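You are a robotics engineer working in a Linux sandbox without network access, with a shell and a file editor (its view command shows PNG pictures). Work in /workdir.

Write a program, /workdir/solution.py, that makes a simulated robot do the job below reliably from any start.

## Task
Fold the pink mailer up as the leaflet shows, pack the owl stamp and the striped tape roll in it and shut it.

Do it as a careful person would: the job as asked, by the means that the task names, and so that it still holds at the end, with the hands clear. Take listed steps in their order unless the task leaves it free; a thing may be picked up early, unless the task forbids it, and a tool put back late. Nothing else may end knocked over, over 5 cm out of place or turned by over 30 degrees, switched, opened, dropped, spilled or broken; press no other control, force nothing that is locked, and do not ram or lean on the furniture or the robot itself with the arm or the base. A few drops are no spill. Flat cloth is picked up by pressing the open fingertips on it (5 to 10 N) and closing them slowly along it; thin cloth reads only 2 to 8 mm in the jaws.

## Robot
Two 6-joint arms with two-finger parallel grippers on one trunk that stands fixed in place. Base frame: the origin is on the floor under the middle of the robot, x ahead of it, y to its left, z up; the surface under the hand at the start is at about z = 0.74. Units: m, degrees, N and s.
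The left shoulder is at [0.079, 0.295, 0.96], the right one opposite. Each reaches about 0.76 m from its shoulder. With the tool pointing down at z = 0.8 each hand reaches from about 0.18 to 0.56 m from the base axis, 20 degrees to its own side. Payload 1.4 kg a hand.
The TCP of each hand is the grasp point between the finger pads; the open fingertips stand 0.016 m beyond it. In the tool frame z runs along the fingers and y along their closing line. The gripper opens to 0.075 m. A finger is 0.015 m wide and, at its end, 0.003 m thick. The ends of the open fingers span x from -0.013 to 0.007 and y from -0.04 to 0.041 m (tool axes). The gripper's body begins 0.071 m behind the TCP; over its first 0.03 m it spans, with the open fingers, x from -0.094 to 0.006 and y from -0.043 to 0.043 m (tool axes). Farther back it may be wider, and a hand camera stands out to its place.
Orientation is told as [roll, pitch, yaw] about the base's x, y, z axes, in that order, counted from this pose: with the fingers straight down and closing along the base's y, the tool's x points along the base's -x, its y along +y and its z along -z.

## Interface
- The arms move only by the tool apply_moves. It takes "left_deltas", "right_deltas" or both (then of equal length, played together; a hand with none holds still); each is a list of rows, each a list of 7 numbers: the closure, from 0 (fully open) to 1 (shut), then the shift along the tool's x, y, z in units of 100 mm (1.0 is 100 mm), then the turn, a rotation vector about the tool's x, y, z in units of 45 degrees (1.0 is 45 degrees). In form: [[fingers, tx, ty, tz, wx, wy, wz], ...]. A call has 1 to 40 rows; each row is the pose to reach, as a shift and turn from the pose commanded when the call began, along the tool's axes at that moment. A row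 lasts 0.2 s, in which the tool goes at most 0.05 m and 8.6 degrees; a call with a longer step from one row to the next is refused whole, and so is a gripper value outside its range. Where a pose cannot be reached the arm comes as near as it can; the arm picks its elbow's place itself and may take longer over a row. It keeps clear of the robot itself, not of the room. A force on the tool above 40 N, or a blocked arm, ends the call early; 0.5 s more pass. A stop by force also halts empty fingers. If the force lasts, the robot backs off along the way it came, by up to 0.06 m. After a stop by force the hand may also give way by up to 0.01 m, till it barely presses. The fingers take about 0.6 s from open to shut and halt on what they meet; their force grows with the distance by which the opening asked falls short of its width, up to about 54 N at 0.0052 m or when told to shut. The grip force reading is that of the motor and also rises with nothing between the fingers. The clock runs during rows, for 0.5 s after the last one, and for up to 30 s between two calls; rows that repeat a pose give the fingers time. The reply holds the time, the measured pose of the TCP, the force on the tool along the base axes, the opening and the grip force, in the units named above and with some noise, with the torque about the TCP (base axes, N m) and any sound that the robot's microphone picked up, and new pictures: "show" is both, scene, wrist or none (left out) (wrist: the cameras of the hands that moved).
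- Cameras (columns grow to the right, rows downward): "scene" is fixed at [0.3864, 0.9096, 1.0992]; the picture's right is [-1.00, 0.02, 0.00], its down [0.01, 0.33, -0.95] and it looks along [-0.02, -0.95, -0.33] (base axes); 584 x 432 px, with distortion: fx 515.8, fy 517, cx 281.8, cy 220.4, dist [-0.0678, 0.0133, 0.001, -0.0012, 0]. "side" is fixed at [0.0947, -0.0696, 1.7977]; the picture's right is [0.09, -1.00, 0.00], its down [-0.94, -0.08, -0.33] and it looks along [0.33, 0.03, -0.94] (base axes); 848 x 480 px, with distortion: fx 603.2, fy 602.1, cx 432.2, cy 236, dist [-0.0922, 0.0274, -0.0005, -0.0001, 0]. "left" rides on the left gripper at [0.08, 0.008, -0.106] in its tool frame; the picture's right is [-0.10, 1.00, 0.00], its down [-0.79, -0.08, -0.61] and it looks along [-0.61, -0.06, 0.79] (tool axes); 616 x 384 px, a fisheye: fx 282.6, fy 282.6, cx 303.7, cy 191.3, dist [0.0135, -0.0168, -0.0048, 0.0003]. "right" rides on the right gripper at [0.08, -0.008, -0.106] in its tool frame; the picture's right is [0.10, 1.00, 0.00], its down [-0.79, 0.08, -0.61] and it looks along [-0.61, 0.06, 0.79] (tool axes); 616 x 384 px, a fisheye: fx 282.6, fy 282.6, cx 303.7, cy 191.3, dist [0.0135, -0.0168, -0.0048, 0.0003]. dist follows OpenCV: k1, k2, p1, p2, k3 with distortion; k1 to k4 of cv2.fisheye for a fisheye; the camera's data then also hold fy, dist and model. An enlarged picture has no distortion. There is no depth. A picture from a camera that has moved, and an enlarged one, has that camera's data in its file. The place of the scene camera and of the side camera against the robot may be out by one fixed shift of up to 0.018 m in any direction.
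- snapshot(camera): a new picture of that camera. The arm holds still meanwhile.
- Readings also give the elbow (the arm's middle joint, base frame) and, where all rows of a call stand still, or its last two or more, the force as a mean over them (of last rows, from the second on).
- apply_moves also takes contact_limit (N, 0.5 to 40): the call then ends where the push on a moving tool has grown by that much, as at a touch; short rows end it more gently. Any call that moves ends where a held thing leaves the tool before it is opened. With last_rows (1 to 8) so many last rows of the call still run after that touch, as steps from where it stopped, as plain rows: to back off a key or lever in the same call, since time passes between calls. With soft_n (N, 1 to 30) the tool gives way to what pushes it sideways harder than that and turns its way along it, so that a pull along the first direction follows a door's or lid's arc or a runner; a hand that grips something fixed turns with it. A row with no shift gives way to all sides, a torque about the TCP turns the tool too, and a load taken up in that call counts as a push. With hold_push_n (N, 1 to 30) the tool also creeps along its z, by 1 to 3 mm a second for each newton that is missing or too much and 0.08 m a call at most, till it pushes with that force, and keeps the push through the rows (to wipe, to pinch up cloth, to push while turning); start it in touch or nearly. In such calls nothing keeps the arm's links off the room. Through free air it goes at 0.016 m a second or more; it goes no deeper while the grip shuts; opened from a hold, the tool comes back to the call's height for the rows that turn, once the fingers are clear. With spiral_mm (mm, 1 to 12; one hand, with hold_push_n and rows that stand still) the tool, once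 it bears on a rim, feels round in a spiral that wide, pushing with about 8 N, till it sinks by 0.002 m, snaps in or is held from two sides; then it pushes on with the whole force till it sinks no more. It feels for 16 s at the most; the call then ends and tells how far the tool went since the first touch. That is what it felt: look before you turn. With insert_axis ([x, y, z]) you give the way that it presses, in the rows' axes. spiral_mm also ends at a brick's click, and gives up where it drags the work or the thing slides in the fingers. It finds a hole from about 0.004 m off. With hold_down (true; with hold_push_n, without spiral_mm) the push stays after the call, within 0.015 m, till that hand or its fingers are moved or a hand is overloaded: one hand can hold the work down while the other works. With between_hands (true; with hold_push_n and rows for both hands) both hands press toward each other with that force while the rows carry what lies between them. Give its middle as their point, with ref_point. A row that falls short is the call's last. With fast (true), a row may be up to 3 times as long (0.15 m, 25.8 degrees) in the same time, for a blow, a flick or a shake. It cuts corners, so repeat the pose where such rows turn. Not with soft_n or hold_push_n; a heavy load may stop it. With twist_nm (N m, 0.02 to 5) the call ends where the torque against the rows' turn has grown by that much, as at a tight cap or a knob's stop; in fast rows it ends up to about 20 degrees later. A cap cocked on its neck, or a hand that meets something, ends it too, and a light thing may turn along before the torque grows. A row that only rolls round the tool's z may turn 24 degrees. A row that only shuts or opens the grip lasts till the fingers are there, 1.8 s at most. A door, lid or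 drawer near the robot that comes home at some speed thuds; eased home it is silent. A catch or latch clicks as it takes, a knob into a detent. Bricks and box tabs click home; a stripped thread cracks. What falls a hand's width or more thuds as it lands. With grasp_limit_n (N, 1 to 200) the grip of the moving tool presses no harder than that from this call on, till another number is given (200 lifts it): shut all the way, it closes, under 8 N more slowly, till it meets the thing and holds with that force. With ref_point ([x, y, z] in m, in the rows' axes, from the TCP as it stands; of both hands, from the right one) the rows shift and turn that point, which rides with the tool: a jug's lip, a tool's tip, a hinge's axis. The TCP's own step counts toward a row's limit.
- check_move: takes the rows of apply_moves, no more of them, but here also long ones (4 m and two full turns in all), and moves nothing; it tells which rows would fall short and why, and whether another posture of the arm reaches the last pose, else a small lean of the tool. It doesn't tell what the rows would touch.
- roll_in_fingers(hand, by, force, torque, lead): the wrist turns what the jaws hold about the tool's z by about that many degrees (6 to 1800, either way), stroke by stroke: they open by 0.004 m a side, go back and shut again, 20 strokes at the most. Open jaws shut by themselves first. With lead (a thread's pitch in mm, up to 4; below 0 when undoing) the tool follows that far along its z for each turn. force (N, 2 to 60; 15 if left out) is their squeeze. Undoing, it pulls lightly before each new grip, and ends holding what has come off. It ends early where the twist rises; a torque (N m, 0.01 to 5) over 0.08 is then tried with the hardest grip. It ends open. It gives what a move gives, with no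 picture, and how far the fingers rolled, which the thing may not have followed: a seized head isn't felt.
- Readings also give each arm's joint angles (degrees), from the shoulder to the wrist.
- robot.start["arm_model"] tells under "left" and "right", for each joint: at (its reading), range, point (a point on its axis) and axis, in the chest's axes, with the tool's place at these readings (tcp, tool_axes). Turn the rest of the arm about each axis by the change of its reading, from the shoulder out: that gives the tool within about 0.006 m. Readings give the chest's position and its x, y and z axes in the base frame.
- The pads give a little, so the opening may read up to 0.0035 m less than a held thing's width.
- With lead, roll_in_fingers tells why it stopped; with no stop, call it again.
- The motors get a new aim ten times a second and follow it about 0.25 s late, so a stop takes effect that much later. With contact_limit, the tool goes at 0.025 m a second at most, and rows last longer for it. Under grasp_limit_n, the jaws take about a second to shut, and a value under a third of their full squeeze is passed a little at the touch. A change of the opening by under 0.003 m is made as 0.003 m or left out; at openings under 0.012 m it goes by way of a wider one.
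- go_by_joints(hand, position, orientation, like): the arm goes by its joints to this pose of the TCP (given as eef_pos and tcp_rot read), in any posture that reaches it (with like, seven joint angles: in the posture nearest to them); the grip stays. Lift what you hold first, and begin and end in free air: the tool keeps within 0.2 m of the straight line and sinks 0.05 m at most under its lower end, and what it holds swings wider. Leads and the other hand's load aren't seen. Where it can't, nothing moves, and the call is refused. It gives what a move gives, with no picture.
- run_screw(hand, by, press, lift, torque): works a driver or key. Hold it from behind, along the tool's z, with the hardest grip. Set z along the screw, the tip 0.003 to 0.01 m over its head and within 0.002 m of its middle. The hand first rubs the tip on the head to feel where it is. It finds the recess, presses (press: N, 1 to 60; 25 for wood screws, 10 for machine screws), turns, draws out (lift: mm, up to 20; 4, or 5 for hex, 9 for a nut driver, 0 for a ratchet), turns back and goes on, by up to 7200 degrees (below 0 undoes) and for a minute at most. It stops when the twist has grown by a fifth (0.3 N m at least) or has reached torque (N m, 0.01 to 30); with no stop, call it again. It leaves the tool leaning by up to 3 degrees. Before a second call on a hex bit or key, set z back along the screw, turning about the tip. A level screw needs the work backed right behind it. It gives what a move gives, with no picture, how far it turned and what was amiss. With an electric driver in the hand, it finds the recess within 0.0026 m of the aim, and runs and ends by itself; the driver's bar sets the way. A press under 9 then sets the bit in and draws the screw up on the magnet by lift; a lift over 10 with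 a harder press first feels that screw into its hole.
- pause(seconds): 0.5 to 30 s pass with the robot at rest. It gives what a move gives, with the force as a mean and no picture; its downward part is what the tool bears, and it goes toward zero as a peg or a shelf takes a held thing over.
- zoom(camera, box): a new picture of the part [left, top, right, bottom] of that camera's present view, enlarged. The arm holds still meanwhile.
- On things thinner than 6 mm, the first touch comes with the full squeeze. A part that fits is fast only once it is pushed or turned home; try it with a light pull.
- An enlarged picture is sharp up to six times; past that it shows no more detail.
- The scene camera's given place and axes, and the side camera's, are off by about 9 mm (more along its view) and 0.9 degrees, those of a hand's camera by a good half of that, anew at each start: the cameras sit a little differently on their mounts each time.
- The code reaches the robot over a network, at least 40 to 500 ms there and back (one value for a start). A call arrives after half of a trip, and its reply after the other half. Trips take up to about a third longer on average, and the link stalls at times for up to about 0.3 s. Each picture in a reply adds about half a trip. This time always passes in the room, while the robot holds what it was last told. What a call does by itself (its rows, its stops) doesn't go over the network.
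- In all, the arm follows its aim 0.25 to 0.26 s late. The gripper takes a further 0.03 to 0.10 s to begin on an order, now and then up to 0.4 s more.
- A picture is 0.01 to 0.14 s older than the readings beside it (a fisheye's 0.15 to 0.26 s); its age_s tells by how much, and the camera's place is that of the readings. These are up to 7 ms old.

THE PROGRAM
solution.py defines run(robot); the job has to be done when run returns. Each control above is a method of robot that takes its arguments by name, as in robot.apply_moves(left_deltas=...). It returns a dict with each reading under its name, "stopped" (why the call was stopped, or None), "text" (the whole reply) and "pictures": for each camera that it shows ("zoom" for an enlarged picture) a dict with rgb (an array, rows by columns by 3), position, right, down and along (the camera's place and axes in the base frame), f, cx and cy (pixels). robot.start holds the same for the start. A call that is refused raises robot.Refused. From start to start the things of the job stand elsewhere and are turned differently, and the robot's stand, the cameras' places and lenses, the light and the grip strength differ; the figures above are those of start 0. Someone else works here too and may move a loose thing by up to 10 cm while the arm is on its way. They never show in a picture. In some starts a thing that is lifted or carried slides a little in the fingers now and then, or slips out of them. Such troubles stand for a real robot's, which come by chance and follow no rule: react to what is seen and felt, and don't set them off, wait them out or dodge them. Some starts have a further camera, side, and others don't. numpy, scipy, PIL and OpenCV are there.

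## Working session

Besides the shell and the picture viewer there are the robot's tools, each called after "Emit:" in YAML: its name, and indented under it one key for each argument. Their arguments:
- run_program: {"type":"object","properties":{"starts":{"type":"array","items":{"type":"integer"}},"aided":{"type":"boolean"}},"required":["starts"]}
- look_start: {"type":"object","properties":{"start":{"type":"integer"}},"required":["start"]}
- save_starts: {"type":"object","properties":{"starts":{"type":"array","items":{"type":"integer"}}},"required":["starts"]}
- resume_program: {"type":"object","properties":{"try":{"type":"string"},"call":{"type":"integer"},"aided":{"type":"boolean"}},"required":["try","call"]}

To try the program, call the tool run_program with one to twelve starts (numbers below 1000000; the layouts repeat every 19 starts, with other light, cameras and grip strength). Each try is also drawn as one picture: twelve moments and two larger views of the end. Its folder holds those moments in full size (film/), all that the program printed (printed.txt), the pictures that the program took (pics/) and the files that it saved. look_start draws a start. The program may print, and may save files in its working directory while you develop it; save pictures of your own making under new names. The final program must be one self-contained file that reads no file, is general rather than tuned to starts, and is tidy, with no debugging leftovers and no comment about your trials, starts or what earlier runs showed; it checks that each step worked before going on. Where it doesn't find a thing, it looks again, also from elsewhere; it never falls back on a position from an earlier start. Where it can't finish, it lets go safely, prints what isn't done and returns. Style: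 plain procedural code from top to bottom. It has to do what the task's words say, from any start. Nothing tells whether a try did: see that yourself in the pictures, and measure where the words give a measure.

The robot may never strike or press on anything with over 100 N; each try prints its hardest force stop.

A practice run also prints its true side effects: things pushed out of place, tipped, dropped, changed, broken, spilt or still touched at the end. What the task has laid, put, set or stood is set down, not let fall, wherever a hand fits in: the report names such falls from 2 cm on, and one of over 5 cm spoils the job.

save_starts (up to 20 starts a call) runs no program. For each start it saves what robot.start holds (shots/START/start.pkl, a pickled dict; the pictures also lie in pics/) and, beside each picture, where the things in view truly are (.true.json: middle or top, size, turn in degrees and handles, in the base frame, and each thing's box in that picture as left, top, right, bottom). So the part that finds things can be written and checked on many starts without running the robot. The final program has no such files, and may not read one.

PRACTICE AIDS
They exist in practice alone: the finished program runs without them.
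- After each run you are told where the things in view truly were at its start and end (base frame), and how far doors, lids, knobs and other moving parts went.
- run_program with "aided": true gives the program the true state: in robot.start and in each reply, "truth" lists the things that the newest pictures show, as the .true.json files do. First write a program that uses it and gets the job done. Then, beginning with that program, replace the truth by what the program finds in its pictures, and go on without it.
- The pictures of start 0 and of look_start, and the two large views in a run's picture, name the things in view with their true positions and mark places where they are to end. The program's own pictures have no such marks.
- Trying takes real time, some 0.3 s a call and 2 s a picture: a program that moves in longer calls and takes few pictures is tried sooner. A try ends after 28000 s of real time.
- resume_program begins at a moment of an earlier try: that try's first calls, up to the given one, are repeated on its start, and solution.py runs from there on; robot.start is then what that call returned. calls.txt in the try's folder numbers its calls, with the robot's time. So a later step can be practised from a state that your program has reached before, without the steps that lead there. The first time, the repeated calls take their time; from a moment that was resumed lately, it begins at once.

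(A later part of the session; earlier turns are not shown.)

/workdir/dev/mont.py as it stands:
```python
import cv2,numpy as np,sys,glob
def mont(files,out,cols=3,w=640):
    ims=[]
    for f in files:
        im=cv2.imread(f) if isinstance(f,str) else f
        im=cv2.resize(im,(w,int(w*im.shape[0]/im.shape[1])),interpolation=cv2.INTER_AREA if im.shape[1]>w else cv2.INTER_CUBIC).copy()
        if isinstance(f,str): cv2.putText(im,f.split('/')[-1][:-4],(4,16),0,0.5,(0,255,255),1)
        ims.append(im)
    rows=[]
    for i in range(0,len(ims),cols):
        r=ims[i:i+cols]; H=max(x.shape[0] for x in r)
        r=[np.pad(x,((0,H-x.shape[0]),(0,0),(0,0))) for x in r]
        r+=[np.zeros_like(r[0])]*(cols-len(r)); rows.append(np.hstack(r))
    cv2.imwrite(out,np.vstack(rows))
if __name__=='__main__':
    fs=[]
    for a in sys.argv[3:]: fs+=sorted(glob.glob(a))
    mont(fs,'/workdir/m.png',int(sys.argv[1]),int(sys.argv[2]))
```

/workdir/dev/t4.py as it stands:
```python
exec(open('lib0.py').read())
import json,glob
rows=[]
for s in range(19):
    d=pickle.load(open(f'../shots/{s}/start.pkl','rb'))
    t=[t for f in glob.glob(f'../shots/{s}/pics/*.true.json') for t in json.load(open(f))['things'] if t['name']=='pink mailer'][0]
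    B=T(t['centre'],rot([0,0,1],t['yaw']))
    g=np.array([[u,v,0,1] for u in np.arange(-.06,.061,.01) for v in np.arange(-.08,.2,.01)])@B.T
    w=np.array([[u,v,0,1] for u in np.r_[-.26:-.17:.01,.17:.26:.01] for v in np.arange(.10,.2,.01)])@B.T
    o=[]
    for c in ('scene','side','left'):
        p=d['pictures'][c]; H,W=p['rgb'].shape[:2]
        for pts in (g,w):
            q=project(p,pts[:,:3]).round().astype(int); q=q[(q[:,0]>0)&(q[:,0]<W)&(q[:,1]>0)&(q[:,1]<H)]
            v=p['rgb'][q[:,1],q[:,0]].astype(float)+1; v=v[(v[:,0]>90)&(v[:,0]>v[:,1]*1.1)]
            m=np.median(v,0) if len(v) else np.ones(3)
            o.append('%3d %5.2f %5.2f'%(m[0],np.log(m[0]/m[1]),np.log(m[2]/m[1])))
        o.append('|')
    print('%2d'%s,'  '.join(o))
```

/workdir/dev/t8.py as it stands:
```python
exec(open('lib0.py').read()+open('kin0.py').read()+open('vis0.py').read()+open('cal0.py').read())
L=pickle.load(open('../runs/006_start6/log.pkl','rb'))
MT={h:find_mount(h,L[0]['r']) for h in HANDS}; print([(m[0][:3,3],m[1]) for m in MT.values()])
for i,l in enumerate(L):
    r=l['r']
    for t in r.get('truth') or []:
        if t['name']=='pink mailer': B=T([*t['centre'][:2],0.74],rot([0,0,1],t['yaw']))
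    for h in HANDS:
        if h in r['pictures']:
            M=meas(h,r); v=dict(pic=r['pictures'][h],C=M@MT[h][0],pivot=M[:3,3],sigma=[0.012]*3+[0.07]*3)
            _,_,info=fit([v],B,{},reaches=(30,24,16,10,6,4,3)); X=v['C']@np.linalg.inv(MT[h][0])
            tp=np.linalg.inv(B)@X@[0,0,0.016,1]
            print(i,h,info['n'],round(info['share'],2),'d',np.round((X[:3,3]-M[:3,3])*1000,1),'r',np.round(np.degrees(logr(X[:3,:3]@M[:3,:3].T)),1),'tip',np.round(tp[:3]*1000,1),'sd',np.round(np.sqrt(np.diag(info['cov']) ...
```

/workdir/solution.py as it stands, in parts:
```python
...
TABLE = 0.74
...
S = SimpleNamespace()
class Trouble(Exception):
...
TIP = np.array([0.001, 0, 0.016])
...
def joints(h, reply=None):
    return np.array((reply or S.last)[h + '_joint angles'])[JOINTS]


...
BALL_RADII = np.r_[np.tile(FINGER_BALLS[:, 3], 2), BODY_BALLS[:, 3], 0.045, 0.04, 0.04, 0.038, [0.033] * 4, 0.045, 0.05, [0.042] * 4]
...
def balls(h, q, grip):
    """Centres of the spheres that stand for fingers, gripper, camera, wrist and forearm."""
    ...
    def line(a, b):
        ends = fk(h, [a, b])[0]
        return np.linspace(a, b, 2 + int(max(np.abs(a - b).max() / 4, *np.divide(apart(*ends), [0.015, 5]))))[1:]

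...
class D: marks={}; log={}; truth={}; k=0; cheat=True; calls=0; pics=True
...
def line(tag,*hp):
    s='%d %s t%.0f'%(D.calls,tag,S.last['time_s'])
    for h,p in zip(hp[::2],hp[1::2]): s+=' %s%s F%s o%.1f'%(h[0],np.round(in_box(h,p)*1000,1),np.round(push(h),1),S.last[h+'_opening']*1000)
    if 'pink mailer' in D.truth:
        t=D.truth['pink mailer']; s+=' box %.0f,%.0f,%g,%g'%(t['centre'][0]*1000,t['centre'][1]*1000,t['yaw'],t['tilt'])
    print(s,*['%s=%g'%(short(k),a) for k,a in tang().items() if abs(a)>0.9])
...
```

Emit:
resume_program:
  try: "022_start6"
  call: 226
  aided: true

```text
start 6: the program ran to its end; ended at 581 s after 60 calls; force stops 1, the hardest at 48 N; side effects: mailer right back ear is still touched; mailer left side is still touched; mailer left inner is still touched; picture: runs/023_start6/film.png
truly, at the start (base frame, m): pink mailer middle [0.419, 0.116, 0.741], turned -105.0 degrees; owl stamp middle [0.41, -0.171, 0.753], turned 165.0 degrees; pink mailer inside top [0.423, 0.115, 0.743], turned -105.0 degrees; striped tape roll middle [0.383, -0.249, 0.753], turned -20.0 degrees; order tray middle [0.397, -0.209, 0.744], turned 160.0 degrees; pink mailer right inner wall middle [0.371, -0.067, 0.741], turned to -0.0 degrees (shut 90.0, open 0.0); pink mailer right wall top middle [0.38, -0.034, 0.741], turned to -0.0 degrees (shut 90.0, open 0.0); pink mailer front wall middle [0.339, 0.137, 0.741], turned to 0.0 degrees (shut 90.0, open 0.0); pink mailer right outer wall middle [0.388, 0.0, 0.741], turned to -0.0 degrees (shut 90.0, open 0.0); pink mailer right front ear middle [0.313, 0.032, 0.741], turned to -0.0 degrees (shut 90.0, open 0.0); pink mailer left front ear middle [0.367, 0.24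, 0.741], turned to -0.0 degrees (shut 90.0, open 0.0); pink mailer right back ear middle [0.471, -0.009, 0.741], turned to 0.0 degrees (shut 90.0, open 0.0); pink mailer left outer wall middle [0.449, 0.232, 0.741], turned to -0.0 degrees (shut 90.0, open 0.0); pink mailer right lid wing middle [0.552, -0.023, 0.741], turned to 0.0 degrees (shut 90.0, open 0.0); pink mailer left wall top middle [0.458, 0.266, 0.741], turned to -0.0 degrees (shut 90.0, open 0.0); pink mailer back wall middle [0.499, 0.095, 0.741], turned to -0.0 degrees (shut 90.0, open 0.0)
truly, at the end (base frame, m): pink mailer middle [0.413, 0.099, 0.742], turned -106.0 degrees; owl stamp middle [0.41, -0.171, 0.753], turned 165.0 degrees; pink mailer inside top [0.416, 0.098, 0.744], turned -106.0 degrees; striped tape roll middle [0.383, -0.249, 0.753], turned -20.0 degrees; pink mailer left wall top middle [0.432, 0.167, 0.805], turned to 40.1 degrees (shut 90.0, open 0.0); pink mailer right back ear middle [0.431, 0.004, 0.78], turned to 85.7 degrees (shut 90.0, open 0.0); pink mailer left inner wall middle [0.423, 0.139, 0.794], turned to 63.0 degrees (shut 90.0, open 0.0); pink mailer left outer wall middle [0.435, 0.177, 0.773], turned to 103.5 degrees (shut 90.0, open 0.0); pink mailer left front ear middle [0.384, 0.181, 0.776], turned to 128.5 degrees (shut 90.0, open 0.0); pink mailer right outer wall middle [0.379, -0.016, 0.743], turned to 0.9 degrees (shut 90.0, open 0.0); pink mailer right front ear middle [0.345, 0.032, 0.779], turned to 94.1 degrees (shut 90.0, open 0.0); pink mailer left back ear middle [0.48, 0.153, 0.777], turned to 131.2 degrees (shut 90.0, open 0.0); pink mailer right wall top middle [0.369, -0.049, 0.743], turned to -0.5 degrees (shut 90.0, open 0.0); pink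 mailer front wall middle [0.349, 0.118, 0.769], turned to 62.0 degrees (shut 90.0, open 0.0); pink mailer back wall middle [0.475, 0.081, 0.771], turned to 63.2 degrees (shut 90.0, open 0.0); pink mailer right inner wall middle [0.36, -0.081, 0.752], turned to 16.6 degrees (shut 90.0, open 0.0)
truly, parts that move: pink mailer right inner wall turns from 90 (shut) to 0 (open) degrees: -0 at the start, -0 to 16.7 on the way, 16.6 at the end; pink mailer right wall top turns from 90 (shut) to 0 (open) degrees: -0 at the start, -0.6 to -0 on the way, -0.5 at the end; pink mailer front wall turns from 90 (shut) to 0 (open) degrees: 0 at the start, 0 to 141.6 on the way, 62 at the end; pink mailer right outer wall turns from 90 (shut) to 0 (open) degrees: -0 at the start, -0 to 0.9 on the way, 0.9 at the end; pink mailer right front ear turns from 90 (shut) to 0 (open) degrees: -0 at the start, -13.2 to 172 on the way, 94.1 at the end; pink mailer left front ear turns from 90 (shut) to 0 (open) degrees: -0 at the start, -13.2 to 172 on the way, 128.5 at the end; pink mailer right back ear turns from 90 (shut) to 0 (open) degrees: 0 at the start, 0 to 102.4 on the way, 85.7 at the end; pink mailer left outer wall turns from 90 (shut) to 0 (open) degrees: -0 at the start, -0 to 105.6 on the way, 103.5 at the end
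.7 low=39.4 lwt=9.1 liw=33.8 rfe=94.1 rbe=83.2 riw=16.6
274 t [-130 -20 100] t562 l[-128.3 -19.9 101.5] F[1 0.4 0.3] o10.8 box 409,108,-107,0 fw=76.8 bw=63.2 lfe=91.9 lbe=100.7 low=49.8 lwt=9 liw=33.4 rfe=94.1 rbe=83.3 riw=16.6
275 t [-113 -20 102] t564 l[-112 -18.6 108.1] F[1.8 1 -1.5] o33.4 box 408,108,-107,0 fw=76.8 bw=63.2 lfe=91.9 lbe=100.7 low=58.9 lwt=8.8 liw=33.5 rfe=94.1 rbe=83.5 riw=16.6
276 t [-97 -20 101] t566 l[-97.2 -20.3 99.9] F[1.5 1 -1] o55.2 box 408,108,-107,0 fw=76.8 bw=63.2 lfe=91.9 lbe=100.7 low=71 lwt=7.7 liw=30.5 rfe=94.1 rbe=83.5 riw=16.6
277 t [-84 -20 97] t567 l[-83.8 -19.3 98.4] F[1.6 0.8 -1.9] o75.0 box 408,108,-107,0 fw=76.8 bw=63.3 lfe=91.9 lbe=100.7 low=80.4 lwt=6.7 liw=28.9 rfe=94.1 rbe=83.5 riw=16.6
278 t [-73 -20 90] t569 l[-73.1 -19 91.1] F[1.4 1.1 -2.7] o75.0 box 408,108,-107,0 fw=76.8 bw=63.3 lfe=91.9 lbe=100.7 low=90.1 lwt=5.6 liw=27.8 rfe=94.1 rbe=83.5 riw=16.6
279 t [-59 -20 83] t570 l[-63.8 -19.2 81.4] F[1.5 1.3 -3.1] o61.4 box 408,108,-107,0 fw=76.8 bw=63.3 lfe=123.2 lbe=104.5 low=96.7 lwt=11.5 liw=33.3 rfe=94.1 rbe=83.5 riw=16.6
280 t [-49 -20 74] t572 l[-51.3 -19 75.1] F[1.9 1.1 -3.6] o61.4 box 408,108,-107,0 fw=70.9 bw=63.3 lfe=148.9 lbe=130.7 low=104 lwt=19.4 liw=38.6 rfe=94.1 rbe=83.5 riw=16.6
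281 t [-43 -20 63] t573 l[-37.2 -18 66.4] F[0.2 0.3 -2.9] o61.4 box 408,108,-107,0 fw=67.3 bw=63.3 lfe=144.4 lbe=136.6 low=105.2 lwt=41 liw=38.4 rfe=94.1 rbe=83.5 riw=16.6
282 t [-42 -20 52] t574 l[-39.2 -18.2 55.8] F[-0.3 0.1 -3.4] o58.4 box 408,108,-107,0 fw=65.5 bw=63.3 lfe=136.9 lbe=133.3 low=104.4 lwt=57.8 liw=40.6 rfe=94.1 rbe=83.5 riw=16.6
283 t [-44 -20 42] t576 l[-38.2 -17.5 54.9] F[-0.2 2.4 -9.4] o53.1 box 408,108,-107,0 fw=64.4 bw=63.4 lfe=136 lbe=133.8 low=104.8 lwt=57.6 liw=40.6 rfe=94.1 rbe=83.5 riw=16.6
284 t [-50 -20 34] t578 l[-36.7 -16 53] F[-1.4 5.3 -17.3] o44.6 box 408,108,-107,0 fw=63.9 bw=63.4 lfe=136.3 lbe=134.3 low=105.5 lwt=53.8 liw=45.4 rfe=94.1 rbe=83.4 riw=16.6
285 t [-58 -20 27] t580 l[-41.7 -16 51.3] F[-2.4 10.7 -29.4] o37.7 box 408,108,-107,0 fw=62.5 bw=63.3 lfe=133.7 lbe=133.5 low=105.6 lwt=33.6 liw=69.8 rfe=94.1 rbe=83.4 riw=16.6
   MSG 286 ['stopped in row 5 (left hand): the force on the tool passed its limit at 48 N (the readings are from after the stop); the commanded pose is now the measured one']
TROUBLE a move was cut short: stopped in row 5 (left hand): the force on the tool passed its limit at 48 N (the readings are from after the stop); the commanded pose is now the measured one
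```

```bash
cd /workdir; cut -c1-175 runs/023*/printed.txt | sed 's/ liw=16.7//; s/ riw=16.[67]//; s/ rfe=94.[0-9]//' | head -62
```

```text
  go right room 23/23 [27 57 69 46 77 53] raise_ways right 5 76 60
229 see right 0.67  t490 box 419,106,-114,0 fw=77 lfe=92.3 lbe=101 rbe=102.2
232 clamped t496 r[92 75.8 22.3] F[-0.1 -0.1 0] o2.1 box 419,105,-114,0 fw=77 lfe=92.3 lbe=101 rbe=75.7
233 r [91 73 27] t497 r[91.8 72.5 23.9] F[0.2 0.7 -0.5] o2.1 box 419,105,-115,0 fw=77 bw=5.4 lfe=92.3 lbe=101 rbe=75.4
234 r [91 70 30] t499 r[92.5 69.7 25.6] F[0.1 0.7 -0.8] o2.1 box 419,104,-115,0 fw=77 bw=11.9 lfe=92.2 lbe=101 rbe=75.6
235 r [91 67 32] t500 r[92.4 66.6 28.4] F[0.1 0.7 -1.3] o2.1 box 419,104,-115,0 fw=77 bw=18.4 lfe=92.2 lbe=101 rbe=75.6
236 r [91 63 33] t501 r[92.9 63.5 28.6] F[0.4 0.6 -0.9] o2.1 box 419,104,-115,0 fw=77 bw=25.4 lfe=92.2 lbe=101 rbe=75.4
237 r [91 59 34] t503 r[92.7 60.2 29.9] F[0.3 0.4 -1.1] o2.1 box 419,104,-115,0 fw=77 bw=32.6 lfe=92.2 lbe=101 rbe=75.6
238 r [91 55 35] t504 r[92.6 56.6 30.7] F[0.3 0.2 -1.3] o2.1 box 419,104,-115,0 fw=77 bw=39.5 lfe=92.2 lbe=101 rbe=75.7
239 r [91 51 35] t506 r[93.1 52.9 30.9] F[0.3 0.1 -1.5] o2.1 box 419,104,-115,0 fw=77 bw=46.2 lfe=92.2 lbe=101 rbe=75.5
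240 r [91 48 35] t507 r[93.6 49 31.2] F[0.4 0.3 -2] o2.1 box 419,104,-115,1 fw=77 bw=52.1 lfe=92.2 lbe=101 rbe=75.1
241 r [91 44 34] t508 r[94 45.1 29.8] F[0.3 0.3 -2.3] o2.1 box 418,104,-116,0 fw=76.9 bw=59.1 lfe=92.2 lbe=101 rbe=75.1
242 down t511 r[95.7 58.6 29.6] F[-0.1 -0 -1.6] o2.1 box 415,103,-114,0 fw=76.9 bw=33.6 lfe=92.2 lbe=101 rbe=76.4
246 see right,scene 0.09  t516 box 419,101,-114,24 fw=76.9 bw=23.9 lfe=92.2 lbe=101 rbe=82.4
246 == MARK r1 cpu1 t516 box 419,101,-114,24 fw=76.9 bw=23.9 lfe=92.2 lbe=101 rbe=82.4
  go right room 15/15 [26 76 33 76 68 42] raise_ways right 44 76 87
248 see right 0.15  t520 box 419,101,-114,24 fw=76.9 bw=23.9 lfe=92.2 lbe=101 rbe=82.4
250 clamped t524 r[88.6 62.5 37.3] F[0.3 -0.3 -0.6] o2.1 box 414,109,-109,20 fw=76.8 bw=22.1 lfe=91.9 lbe=100.7 rbe=76.4
251 r [91 60 34] t526 r[88.3 59.6 37.1] F[0.3 0.4 -1.5] o2.1 box 414,109,-109,14 fw=76.8 bw=22.1 lfe=91.9 lbe=100.7 rbe=76.6
252 r [91 56 35] t527 r[88.7 54.8 36.7] F[0.4 0.7 -1.7] o2.1 box 412,110,-109,7 fw=76.8 bw=22.1 lfe=91.9 lbe=100.7 rbe=77.3
253 r [91 52 35] t529 r[88.9 51.7 37.1] F[0.1 0.9 -2.7] o2.1 box 411,110,-109,1 fw=76.8 bw=22.1 lfe=91.9 lbe=100.7 rbe=78.2
254 r [91 48 35] t530 r[89.3 47.5 36.2] F[0.2 0.9 -3] o2.1 box 411,110,-109,0 fw=76.8 bw=28.6 lfe=91.9 lbe=100.7 rbe=78.9
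255 r [91 44 34] t531 r[89.1 42.4 35.7] F[0.3 0.9 -3.6] o2.1 box 411,110,-109,0 fw=76.8 bw=35.8 lfe=91.9 lbe=100.7 rbe=79.8
256 r [91 40 33] t533 r[89.2 38.8 33.7] F[0.4 1 -4.1] o2.1 box 410,110,-109,0 fw=76.8 bw=42.5 lfe=91.9 lbe=100.7 rbe=80.4
257 r [91 36 32] t534 r[89 35.1 31.6] F[0.5 0.8 -4.9] o2.1 box 410,110,-108,0 fw=76.8 bw=49.5 lfe=91.9 lbe=100.7 rbe=81.4
258 r [91 33 30] t535 r[88.7 30.7 28.6] F[0.6 0.7 -6.1] o2.3 box 410,110,-108,0 fw=76.8 bw=56.2 lfe=91.9 lbe=100.7 rbe=82.2
259 r [91 30 27] t537 r[89.1 26.7 25.5] F[1.1 0.5 -7.9] o2.3 box 410,110,-108,0 fw=76.8 bw=62.8 lfe=91.9 lbe=100.7 rbe=82.4
   box moved [-4.6 -11.9] 6.0
261 see right,scene 0.84  t537 box 410,110,-108,0 fw=76.8 bw=62.8 lfe=91.9 lbe=100.7 rbe=82.4
261 == MARK r2 cpu2 t537 box 410,110,-108,0 fw=76.8 bw=62.8 lfe=91.9 lbe=100.7 rbe=82.4
  go left room 29/15 [-17 46 103 21 50 -24] side_ways left [-0 -0.02 -0] -1 -30 30
263 see left 0.91  t543 box 410,110,-108,0 fw=76.8 bw=62.9 lfe=91.9 lbe=100.7 rbe=82.4
268 t [-216 -20 18] t550 l[-233.7 -18.3 22.5] F[4.2 3 -7.6] o0.0 box 410,110,-108,0 fw=76.8 bw=63 lfe=91.9 lbe=100.7 rbe=82.4
269 t [-211 -20 38] t552 l[-213 -22 24.4] F[2.7 0.1 -0.4] o0.0 box 409,109,-107,0 fw=76.8 bw=63.1 lfe=91.9 lbe=100.7 liw=18.4 rbe=83.3
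270 t [-201 -20 59] t555 l[-196 -22.5 52.9] F[2.1 0 0.6] o0.0 box 408,109,-107,0 fw=76.8 bw=63.1 lfe=91.9 lbe=100.7 low=1.8 lwt=9.6 liw=37.2 rbe=83.3
271 t [-187 -20 78] t557 l[-179.9 -24.8 74] F[1.1 0.2 1.1] o0.0 box 408,109,-107,0 fw=76.8 bw=63.2 lfe=91.9 lbe=100.7 low=12.6 lwt=11.6 liw=40 rbe=83.4
272 t [-165 -20 81] t559 l[-159.6 -25.7 77.5] F[1 0.8 1.3] o0.0 box 409,109,-107,0 fw=76.8 bw=63.2 lfe=91.9 lbe=100.7 low=27.3 lwt=10.1 liw=35.4 rbe=83.2
273 t [-148 -20 92] t561 l[-144.7 -20.2 92.7] F[0.7 0 1.2] o0.0 box 409,109,-107,0 fw=76.8 bw=63.2 lfe=91.9 lbe=100.7 low=39.4 lwt=9.1 liw=33.8 rbe=83.2
274 t [-130 -20 100] t562 l[-128.3 -19.9 101.5] F[1 0.4 0.3] o10.8 box 409,108,-107,0 fw=76.8 bw=63.2 lfe=91.9 lbe=100.7 low=49.8 lwt=9 liw=33.4 rbe=83.3
275 t [-113 -20 102] t564 l[-112 -18.6 108.1] F[1.8 1 -1.5] o33.4 box 408,108,-107,0 fw=76.8 bw=63.2 lfe=91.9 lbe=100.7 low=58.9 lwt=8.8 liw=33.5 rbe=83.5
276 t [-97 -20 101] t566 l[-97.2 -20.3 99.9] F[1.5 1 -1] o55.2 box 408,108,-107,0 fw=76.8 bw=63.2 lfe=91.9 lbe=100.7 low=71 lwt=7.7 liw=30.5 rbe=83.5
277 t [-84 -20 97] t567 l[-83.8 -19.3 98.4] F[1.6 0.8 -1.9] o75.0 box 408,108,-107,0 fw=76.8 bw=63.3 lfe=91.9 lbe=100.7 low=80.4 lwt=6.7 liw=28.9 rbe=83.5
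278 t [-73 -20 90] t569 l[-73.1 -19 91.1] F[1.4 1.1 -2.7] o75.0 box 408,108,-107,0 fw=76.8 bw=63.3 lfe=91.9 lbe=100.7 low=90.1 lwt=5.6 liw=27.8 rbe=83.5
279 t [-59 -20 83] t570 l[-63.8 -19.2 81.4] F[1.5 1.3 -3.1] o61.4 box 408,108,-107,0 fw=76.8 bw=63.3 lfe=123.2 lbe=104.5 low=96.7 lwt=11.5 liw=33.3 rbe=83.5
280 t [-49 -20 74] t572 l[-51.3 -19 75.1] F[1.9 1.1 -3.6] o61.4 box 408,108,-107,0 fw=70.9 bw=63.3 lfe=148.9 lbe=130.7 low=104 lwt=19.4 liw=38.6 rbe=83.5
281 t [-43 -20 63] t573 l[-37.2 -18 66.4] F[0.2 0.3 -2.9] o61.4 box 408,108,-107,0 fw=67.3 bw=63.3 lfe=144.4 lbe=136.6 low=105.2 lwt=41 liw=38.4 rbe=83.5
282 t [-42 -20 52] t574 l[-39.2 -18.2 55.8] F[-0.3 0.1 -3.4] o58.4 box 408,108,-107,0 fw=65.5 bw=63.3 lfe=136.9 lbe=133.3 low=104.4 lwt=57.8 liw=40.6 rbe=83.5 riw=16.
283 t [-44 -20 42] t576 l[-38.2 -17.5 54.9] F[-0.2 2.4 -9.4] o53.1 box 408,108,-107,0 fw=64.4 bw=63.4 lfe=136 lbe=133.8 low=104.8 lwt=57.6 liw=40.6 rbe=83.5
284 t [-50 -20 34] t578 l[-36.7 -16 53] F[-1.4 5.3 -17.3] o44.6 box 408,108,-107,0 fw=63.9 bw=63.4 lfe=136.3 lbe=134.3 low=105.5 lwt=53.8 liw=45.4 rbe=83.4
285 t [-58 -20 27] t580 l[-41.7 -16 51.3] F[-2.4 10.7 -29.4] o37.7 box 408,108,-107,0 fw=62.5 bw=63.3 lfe=133.7 lbe=133.5 low=105.6 lwt=33.6 liw=69.8 rbe=83.4 riw=16.
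   MSG 286 ['stopped in row 5 (left hand): the force on the tool passed its limit at 48 N (the readings are from after the stop); the commanded pose is now the measured one']
TROUBLE a move was cut short: stopped in row 5 (left hand): the force on the tool passed its limit at 48 N (the readings are from after the stop); the commanded pose is now th
```

View /workdir/runs/023_start6/film.png

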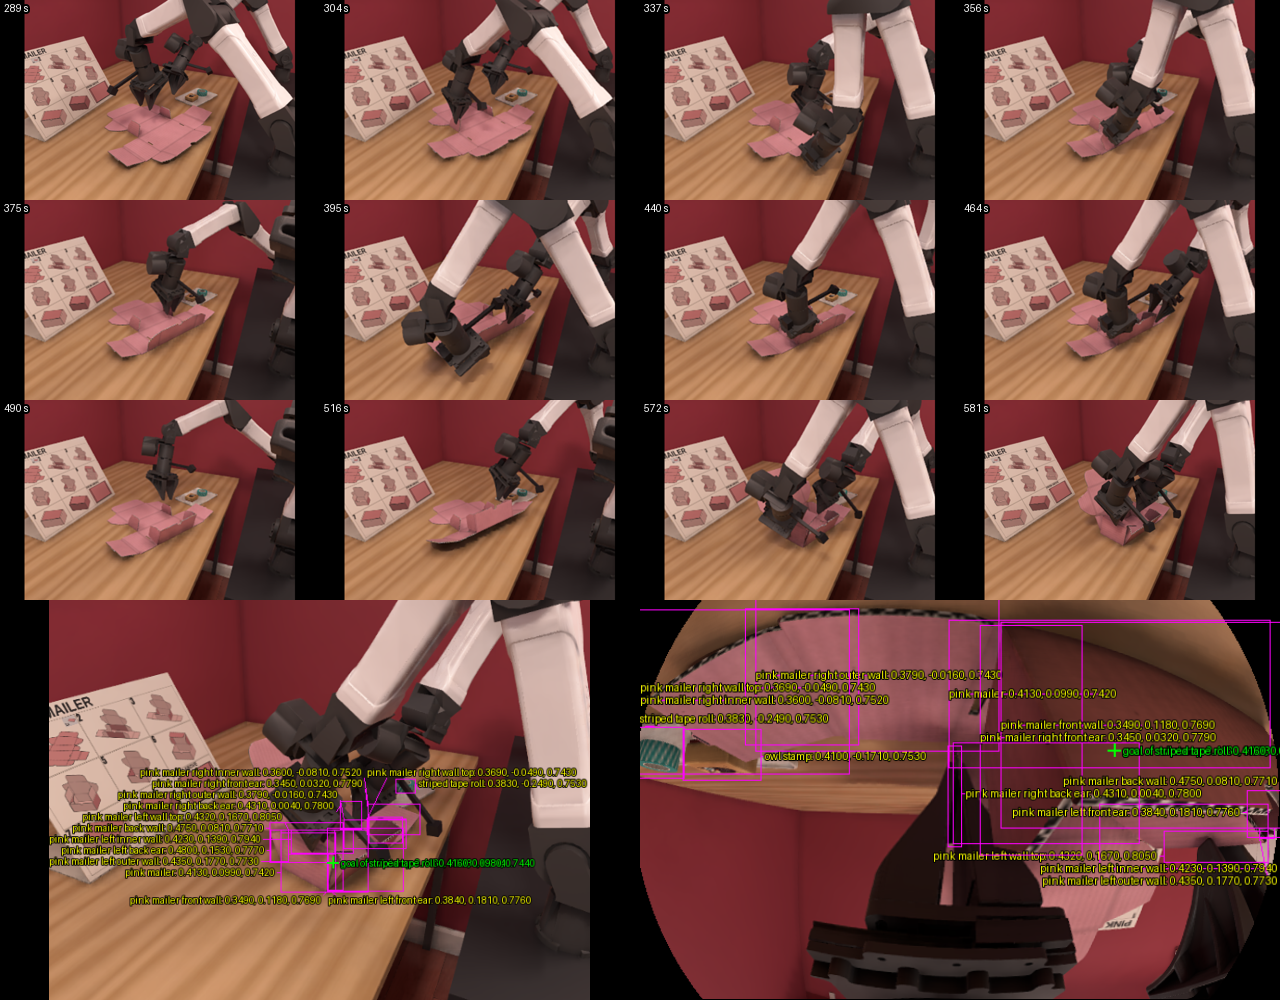

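```bash
cd /workdir/dev/n
cat why.py t8.py; python3 t8.py "(.419,.106,-114)" 12 rr0
```

```text
NAMES=['f%d'%i for i in range(10)]*2+['body']*9+['motor','st1','st2','cam','J5a','J5b','J4a','J4b']+['fore%d'%i for i in range(5)]+['up%d'%i for i in range(5)]
def why_options(make,choices,things,handled=None,which=PAST_FINGERS,hands=HANDS,n=3):
    rows=[]
    for c in choices:
        ways,cost=make(*c)
        for h in hands if ways else ():
            q,told=aims(h,ways); lo,hi=S.arm[h].range.T; Q=np.r_[q,told]
            jr=0.002*np.minimum(Q-lo-[0,0,14,0,8,0],hi-Q-[0,0,0,0,8,0]); i,j=np.unravel_index(jr.argmin(),jr.shape)
            p=[(jr.min(),'J%d@%d=%.0f'%(j+1,i%len(q),Q[i,j]))]; B=balls(h,q,[w.grip for w in ways])
            o=np.maximum(BEAM[0]-B,B-BEAM[1]); d=np.linalg.norm(np.maximum(o,0),axis=-1)+np.minimum(o.max(-1),0)-BALL_RADII
            def add(d,w,t): i,j=np.unravel_index(d.argmin(),d.shape); p.append((d.min(),'%s:%s@%d'%(t,NAMES[w[j]],i)))
            add(d,EVERY_BALL,'beam'); w=PAST_TIPS; add(B[:,w,2]-TABLE-BALL_RADII[w]+.006,w,'table'); add(things.query(B[:,w])[0]-BALL_RADII[w]+.006,w,'thing')
            if handled is not None: add(cKDTree(handled).query(B[:,which])[0]-BALL_RADII[which],which,'held')
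            p.sort(); rows.append((p[0][0],h[0],[x if isinstance(x,str) else np.round(x,3) for x in c if not isinstance(x,(str,list))],['%.0f %s'%(a*1000,b) for a,b in p[:3]]))
    rows.sort(key=lambda r:-r[0]); print('  #',make.__name__)
    for h in 'lr':
        for r in [r for r in rows if r[1]==h][:n]: print('    ',r[1],*r[2],'|',*r[3],sep='  ')
def explain(n=2):
    o=G['options']
    def both(make,choices,*a,**k): choices=list(choices); why_options(make,choices,*a,n=n,**k); return o(make,choices,*a,**k)
    G['options']=globals()['options']=both
exec(open('t4.py').read().split("if __name__")[0]); exec(open('why.py').read()); explain(int(sys.argv[2]))
print(row(*eval(sys.argv[1]),sys.argv[3:]))
  # raise_ways
      l  44  100  87  |  -89 J3@2=-29  13 thing:f4@12  31 beam:up3@2
      l  44  88  87  |  -92 J3@2=-30  12 thing:f4@12  30 beam:up3@2
      l  44  76  87  |  -106 J3@2=-37  6 thing:f3@3  23 beam:up3@2
      l  50  100  87  |  -135 J3@2=-52  -1 thing:f5@3  8 beam:up3@2
      l  50  88  87  |  -137 J3@2=-53  1 thing:f5@3  8 beam:up3@2
      l  50  76  87  |  -149 J3@2=-59  2 beam:up3@2  3 thing:f5@2
      l  56  100  87  |  -180 J3@2=-74  -11 beam:up3@2  2 thing:f7@2
      l  56  88  87  |  -182 J3@2=-75  -11 beam:up3@2  3 table:up0@2
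      l  56  76  87  |  -192 J3@2=-80  -15 beam:up3@2  -6 table:up0@2
      r  44  100  87  |  -259 J3@2=-114  -57 beam:up2@2  -44 table:up0@2
      r  50  100  87  |  -293 J3@2=-131  -62 table:up0@2  -59 beam:up2@2
      r  56  100  87  |  -329 J3@2=-149  -73 table:up0@2  -63 beam:up2@0
      r  44  88  87  |  -332 J3@2=-150  -69 table:up0@2  -65 beam:up2@0
      r  50  88  87  |  -357 J3@2=-162  -69 table:up0@4  -63 beam:fore2@4
      r  56  88  87  |  -383 J3@2=-175  -67 table:up0@5  -63 beam:up2@6
      r  44  76  87  |  -411 J3@2=-189  -72 beam:up2@9  -66 table:up0@6
      r  50  76  87  |  -426 J3@2=-197  -70 beam:up2@9  -67 table:up0@6
      r  56  76  87  |  -441 J3@2=-205  -69 beam:up2@9  -65 table:up0@7
  # raise_ways
      l  44  100  87  |  -101 J3@2=-34  13 thing:f4@12  23 beam:up2@2
      l  44  88  87  |  -111 J3@2=-40  9 thing:f3@3  14 beam:up2@2
      l  44  76  87  |  -133 J3@2=-50  -3 beam:up2@2  2 thing:f5@2
      l  50  100  87  |  -147 J3@2=-58  -8 beam:up2@2  2 thing:f5@2
      l  50  88  87  |  -156 J3@2=-62  -15 beam:up2@2  1 thing:f6@2
      l  50  76  87  |  -175 J3@2=-71  -28 beam:up2@2  -0 thing:f7@2
      l  56  100  87  |  -193 J3@2=-81  -30 beam:up2@2  -7 table:up0@2
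      l  56  88  87  |  -201 J3@2=-84  -35 beam:up2@2  -12 table:up0@2
      l  56  76  87  |  -216 J3@2=-92  -44 beam:up2@2  -24 table:up0@2
      r  44  76  87  |  18 thing:f4@12  29 J4@0=74  54 table:f3@2
      r  50  76  87  |  -12 J3@1=10  21 thing:f4@12  50 table:f3@2
      r  44  88  87  |  -24 J3@0=4  12 thing:f4@12  55 table:cam@12
      r  56  76  87  |  -45 J3@1=-7  24 thing:f4@12  45 table:f3@2
      r  50  88  87  |  -49 J3@1=-9  16 thing:f4@12  48 beam:up3@2
      r  44  100  87  |  -73 J3@0=-21  13 thing:f4@12  37 beam:up3@2
      r  56  88  87  |  -75 J3@1=-22  21 thing:f4@12  33 beam:up3@2
      r  50  100  87  |  -93 J3@2=-31  17 thing:f4@12  26 beam:up3@2
      r  56  100  87  |  -114 J3@2=-41  15 beam:up3@2  22 thing:f4@12
  # raise_ways
      l  44  100  87  |  -344 J3@2=-156  -78 table:up0@2  -61 beam:up2@4
      l  44  88  87  |  -355 J3@2=-161  -72 table:up0@1  -61 beam:up2@2
      l  44  76  87  |  -372 J3@2=-170  -71 table:up0@4  -54 beam:up2@4
      l  50  100  87  |  -385 J3@2=-176  -77 table:up0@4  -60 beam:fore2@4
      l  50  88  87  |  -394 J3@2=-181  -78 table:up0@4  -58 beam:fore2@4
      l  50  76  87  |  -409 J3@2=-188  -79 table:up0@4  -63 beam:up2@5
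      l  56  100  87  |  -422 J3@2=-195  -70 table:up0@4  -58 beam:up2@5
      l  56  88  87  |  -430 J3@2=-199  -66 table:up0@5  -57 beam:up2@5
      l  56  76  87  |  -442 J3@2=-205  -72 table:up0@5  -53 beam:up2@5
      r  44  76  87  |  -150 J3@0=-59  -2 beam:up3@1  7 thing:f5@2
      r  50  76  87  |  -186 J3@0=-77  -20 beam:up2@1  -12 table:up0@1
      r  44  88  87  |  -194 J3@0=-81  -21 beam:up2@1  -11 table:up0@1
      r  50  88  87  |  -222 J3@0=-95  -38 beam:up2@1  -37 table:up0@1
      r  56  76  87  |  -223 J3@0=-95  -44 table:up0@1  -42 beam:up2@1
      r  44  100  87  |  -241 J3@0=-104  -47 table:up0@2  -47 beam:up2@2
      r  56  88  87  |  -251 J3@0=-109  -60 table:up0@2  -57 beam:up2@2
      r  50  100  87  |  -261 J3@0=-115  -63 table:up0@2  -59 beam:up2@1
      r  56  100  87  |  -281 J3@0=-125  -75 table:up0@2  -54 beam:up2@0
{'rr0': ' --'}
```

```bash
cd /workdir/dev/n; cat lg.py; cat > ins.py <<'EOF'
# usage: exec in python: load('023'); at(call) restores S to the state after that call
import sys,pickle,glob,numpy as np
G={}; 
def load(run):
    global log,S,D
    d=sorted(glob.glob('/workdir/runs/'+run+'*'))[-1]; exec(open(d+'/solution.py').read(),G); globals().update(G)
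    log=pickle.load(open(d+'/log.pkl','rb')); S=G['S']; D=G['D']
def at(c):
    vars(S).update(pickle.loads(log[c]['state'])); S.arm=S.arm_saved; S.fixed=S.fixed_meta
    S.last=[log[k]['r'] for k in sorted(log) if k<=c and 'left_eef_pos' in log[k]['r']][-1]; D.calls=c
    for k in sorted(log):
        if k<=c:
            for t in log[k]['r'].get('truth') or []: D.truth[t['name']]=t
    if c+1 in log: S.command=pickle.loads(log[c+1]['state'])['command']
EOF
python3 - <<'EOF'
exec(open('/workdir/dev/n/ins.py').read()); load('023')
for c in range(263,271):
    at(c); line('x','left',TIP); B=balls('left',joints('left')+S.offset['left'],S.grip['left'])[0]; z=B[:,2]-TABLE-BALL_RADII; print('   ',z.argmin(),round(z.min()*1000),S.trim['left'].round(1),joints('left'),S.offset['left'].round(1), S.last['left_wrist_force'])
EOF
python3 ../mont.py 2 800 "/workdir/runs/023*/v263_left.jpg" "/workdir/runs/023*/v261_scene.jpg"
```

```text
import pickle,sys,glob
d=sorted(glob.glob('/workdir/runs/'+sys.argv[1]+'*'))[-1]; L=pickle.load(open(d+'/log.pkl','rb'))
for i in range(int(sys.argv[2]),min(len(L),int(sys.argv[3])+1)):
    r=L[i]['r']; print(i,*[r.get(k) for k in sys.argv[4:]])
263 x t543 l[-233.3 -24.3 37.7] F[0.5 0.6 -1] o0.0 box 410,110,-108,0 fw=76.8 bw=62.9 lfe=91.9 lbe=100.7 liw=16.7 rfe=94.1 rbe=82.4 riw=16.7
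    0 35 [0 0 0 0 0 0] [-19.3 43.4 96.4 34.4 50.1 -26.1] [-0 -0.7 0.5 -3.4 -0.4 -0.6] [0.1, 0.0, 0.4]
264 x t545 l[-231.4 -24.4 4.9] F[0.5 0.9 -1.4] o0.0 box 410,110,-108,0 fw=76.8 bw=62.9 lfe=91.9 lbe=100.7 liw=16.7 rfe=94.1 rbe=82.4 riw=16.7
    0 2 [0 0 0 0 0 0] [-19.4 47.9 97.2 29.4 50.1 -25.7] [0.2 -0.8 0.6 -3.6 -0.5 -1.4] [-0.4, -0.1, 1.2]
265 x t546 l[-231.2 -22.5 5] F[0.8 1 -2.2] o0.0 box 410,110,-108,0 fw=76.8 bw=62.9 lfe=91.9 lbe=100.7 liw=16.7 rfe=94.1 rbe=82.4 riw=16.7
    0 3 [-0 0.2 0.5 -0.9 -0.1 0.5] [-19.3 47.8 97.5 28.4 49.9 -24.7] [0.2 -0.8 0.6 -3.6 -0.5 -1.4] [3.2, 3.2, -1.4]
266 x t547 l[-231.5 -23.1 4.6] F[1 0.9 -3] o0.0 box 410,110,-108,0 fw=76.8 bw=62.9 lfe=91.9 lbe=100.7 liw=16.7 rfe=94.1 rbe=82.4 riw=16.7
    0 2 [-0.1 0.6 0.6 -0.8 -0.1 0] [-19.5 47.9 97.7 28.2 49.6 -24.9] [0.2 -0.8 0.6 -3.6 -0.5 -1.4] [0.1, 0.7, 4.6]
267 x t548 l[-231 -22.8 4.8] F[1.2 0.8 -3.8] o0.0 box 410,110,-108,0 fw=76.8 bw=62.9 lfe=91.9 lbe=100.7 liw=16.7 rfe=94.1 rbe=82.4 riw=16.7
    0 3 [0.1 0.8 0.6 -0.5 0.4 -0.2] [-19.4 47.8 97.7 28.2 49.6 -24.9] [0.2 -0.8 0.6 -3.6 -0.5 -1.4] [6.1, 4.5, 1.7]
268 x t550 l[-230.1 -22.7 4.6] F[4.2 3 -7.6] o0.0 box 410,110,-108,0 fw=76.8 bw=63 lfe=91.9 lbe=100.7 liw=16.7 rfe=94.1 rbe=82.4 riw=16.7
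    0 3 [0.1 1.2 0.5 -0.1 0.7 -0.4] [-18.9 46.1 100.7 24.5 50.8 -23.5] [0.2 -0.8 0.6 -3.6 -0.5 -1.4] [-0.1, 7.6, 6.7]
269 x t552 l[-209.6 -27 6.7] F[2.7 0.1 -0.4] o0.0 box 409,109,-107,0 fw=76.8 bw=63.1 lfe=91.9 lbe=100.7 liw=18.4 rfe=94.1 rbe=83.3 riw=16.7
    0 4 [1.3 1.4 1.4 -0.3 0.4 0.3] [-16.5 44.2 103.4 24.4 52.2 -22.2] [0.2 -0.8 0.6 -3.6 -0.5 -1.4] [5.2, 7.4, -1.5]
270 x t555 l[-192.1 -27.6 35.5] F[2.1 0 0.6] o0.0 box 408,109,-107,0 fw=76.8 bw=63.1 lfe=91.9 lbe=100.7 low=1.8 lwt=9.6 liw=37.2 rfe=94.1 rbe=83.3 riw=16.7
    0 33 [1.1 0.4 1 1.2 -0.9 0.7] [-14.9 39.3 104.6 28.2 51.5 -19.9] [0.2 -0.8 0.6 -3.6 -0.5 -1.4] [-0.6, 1.1, 1.5]
```

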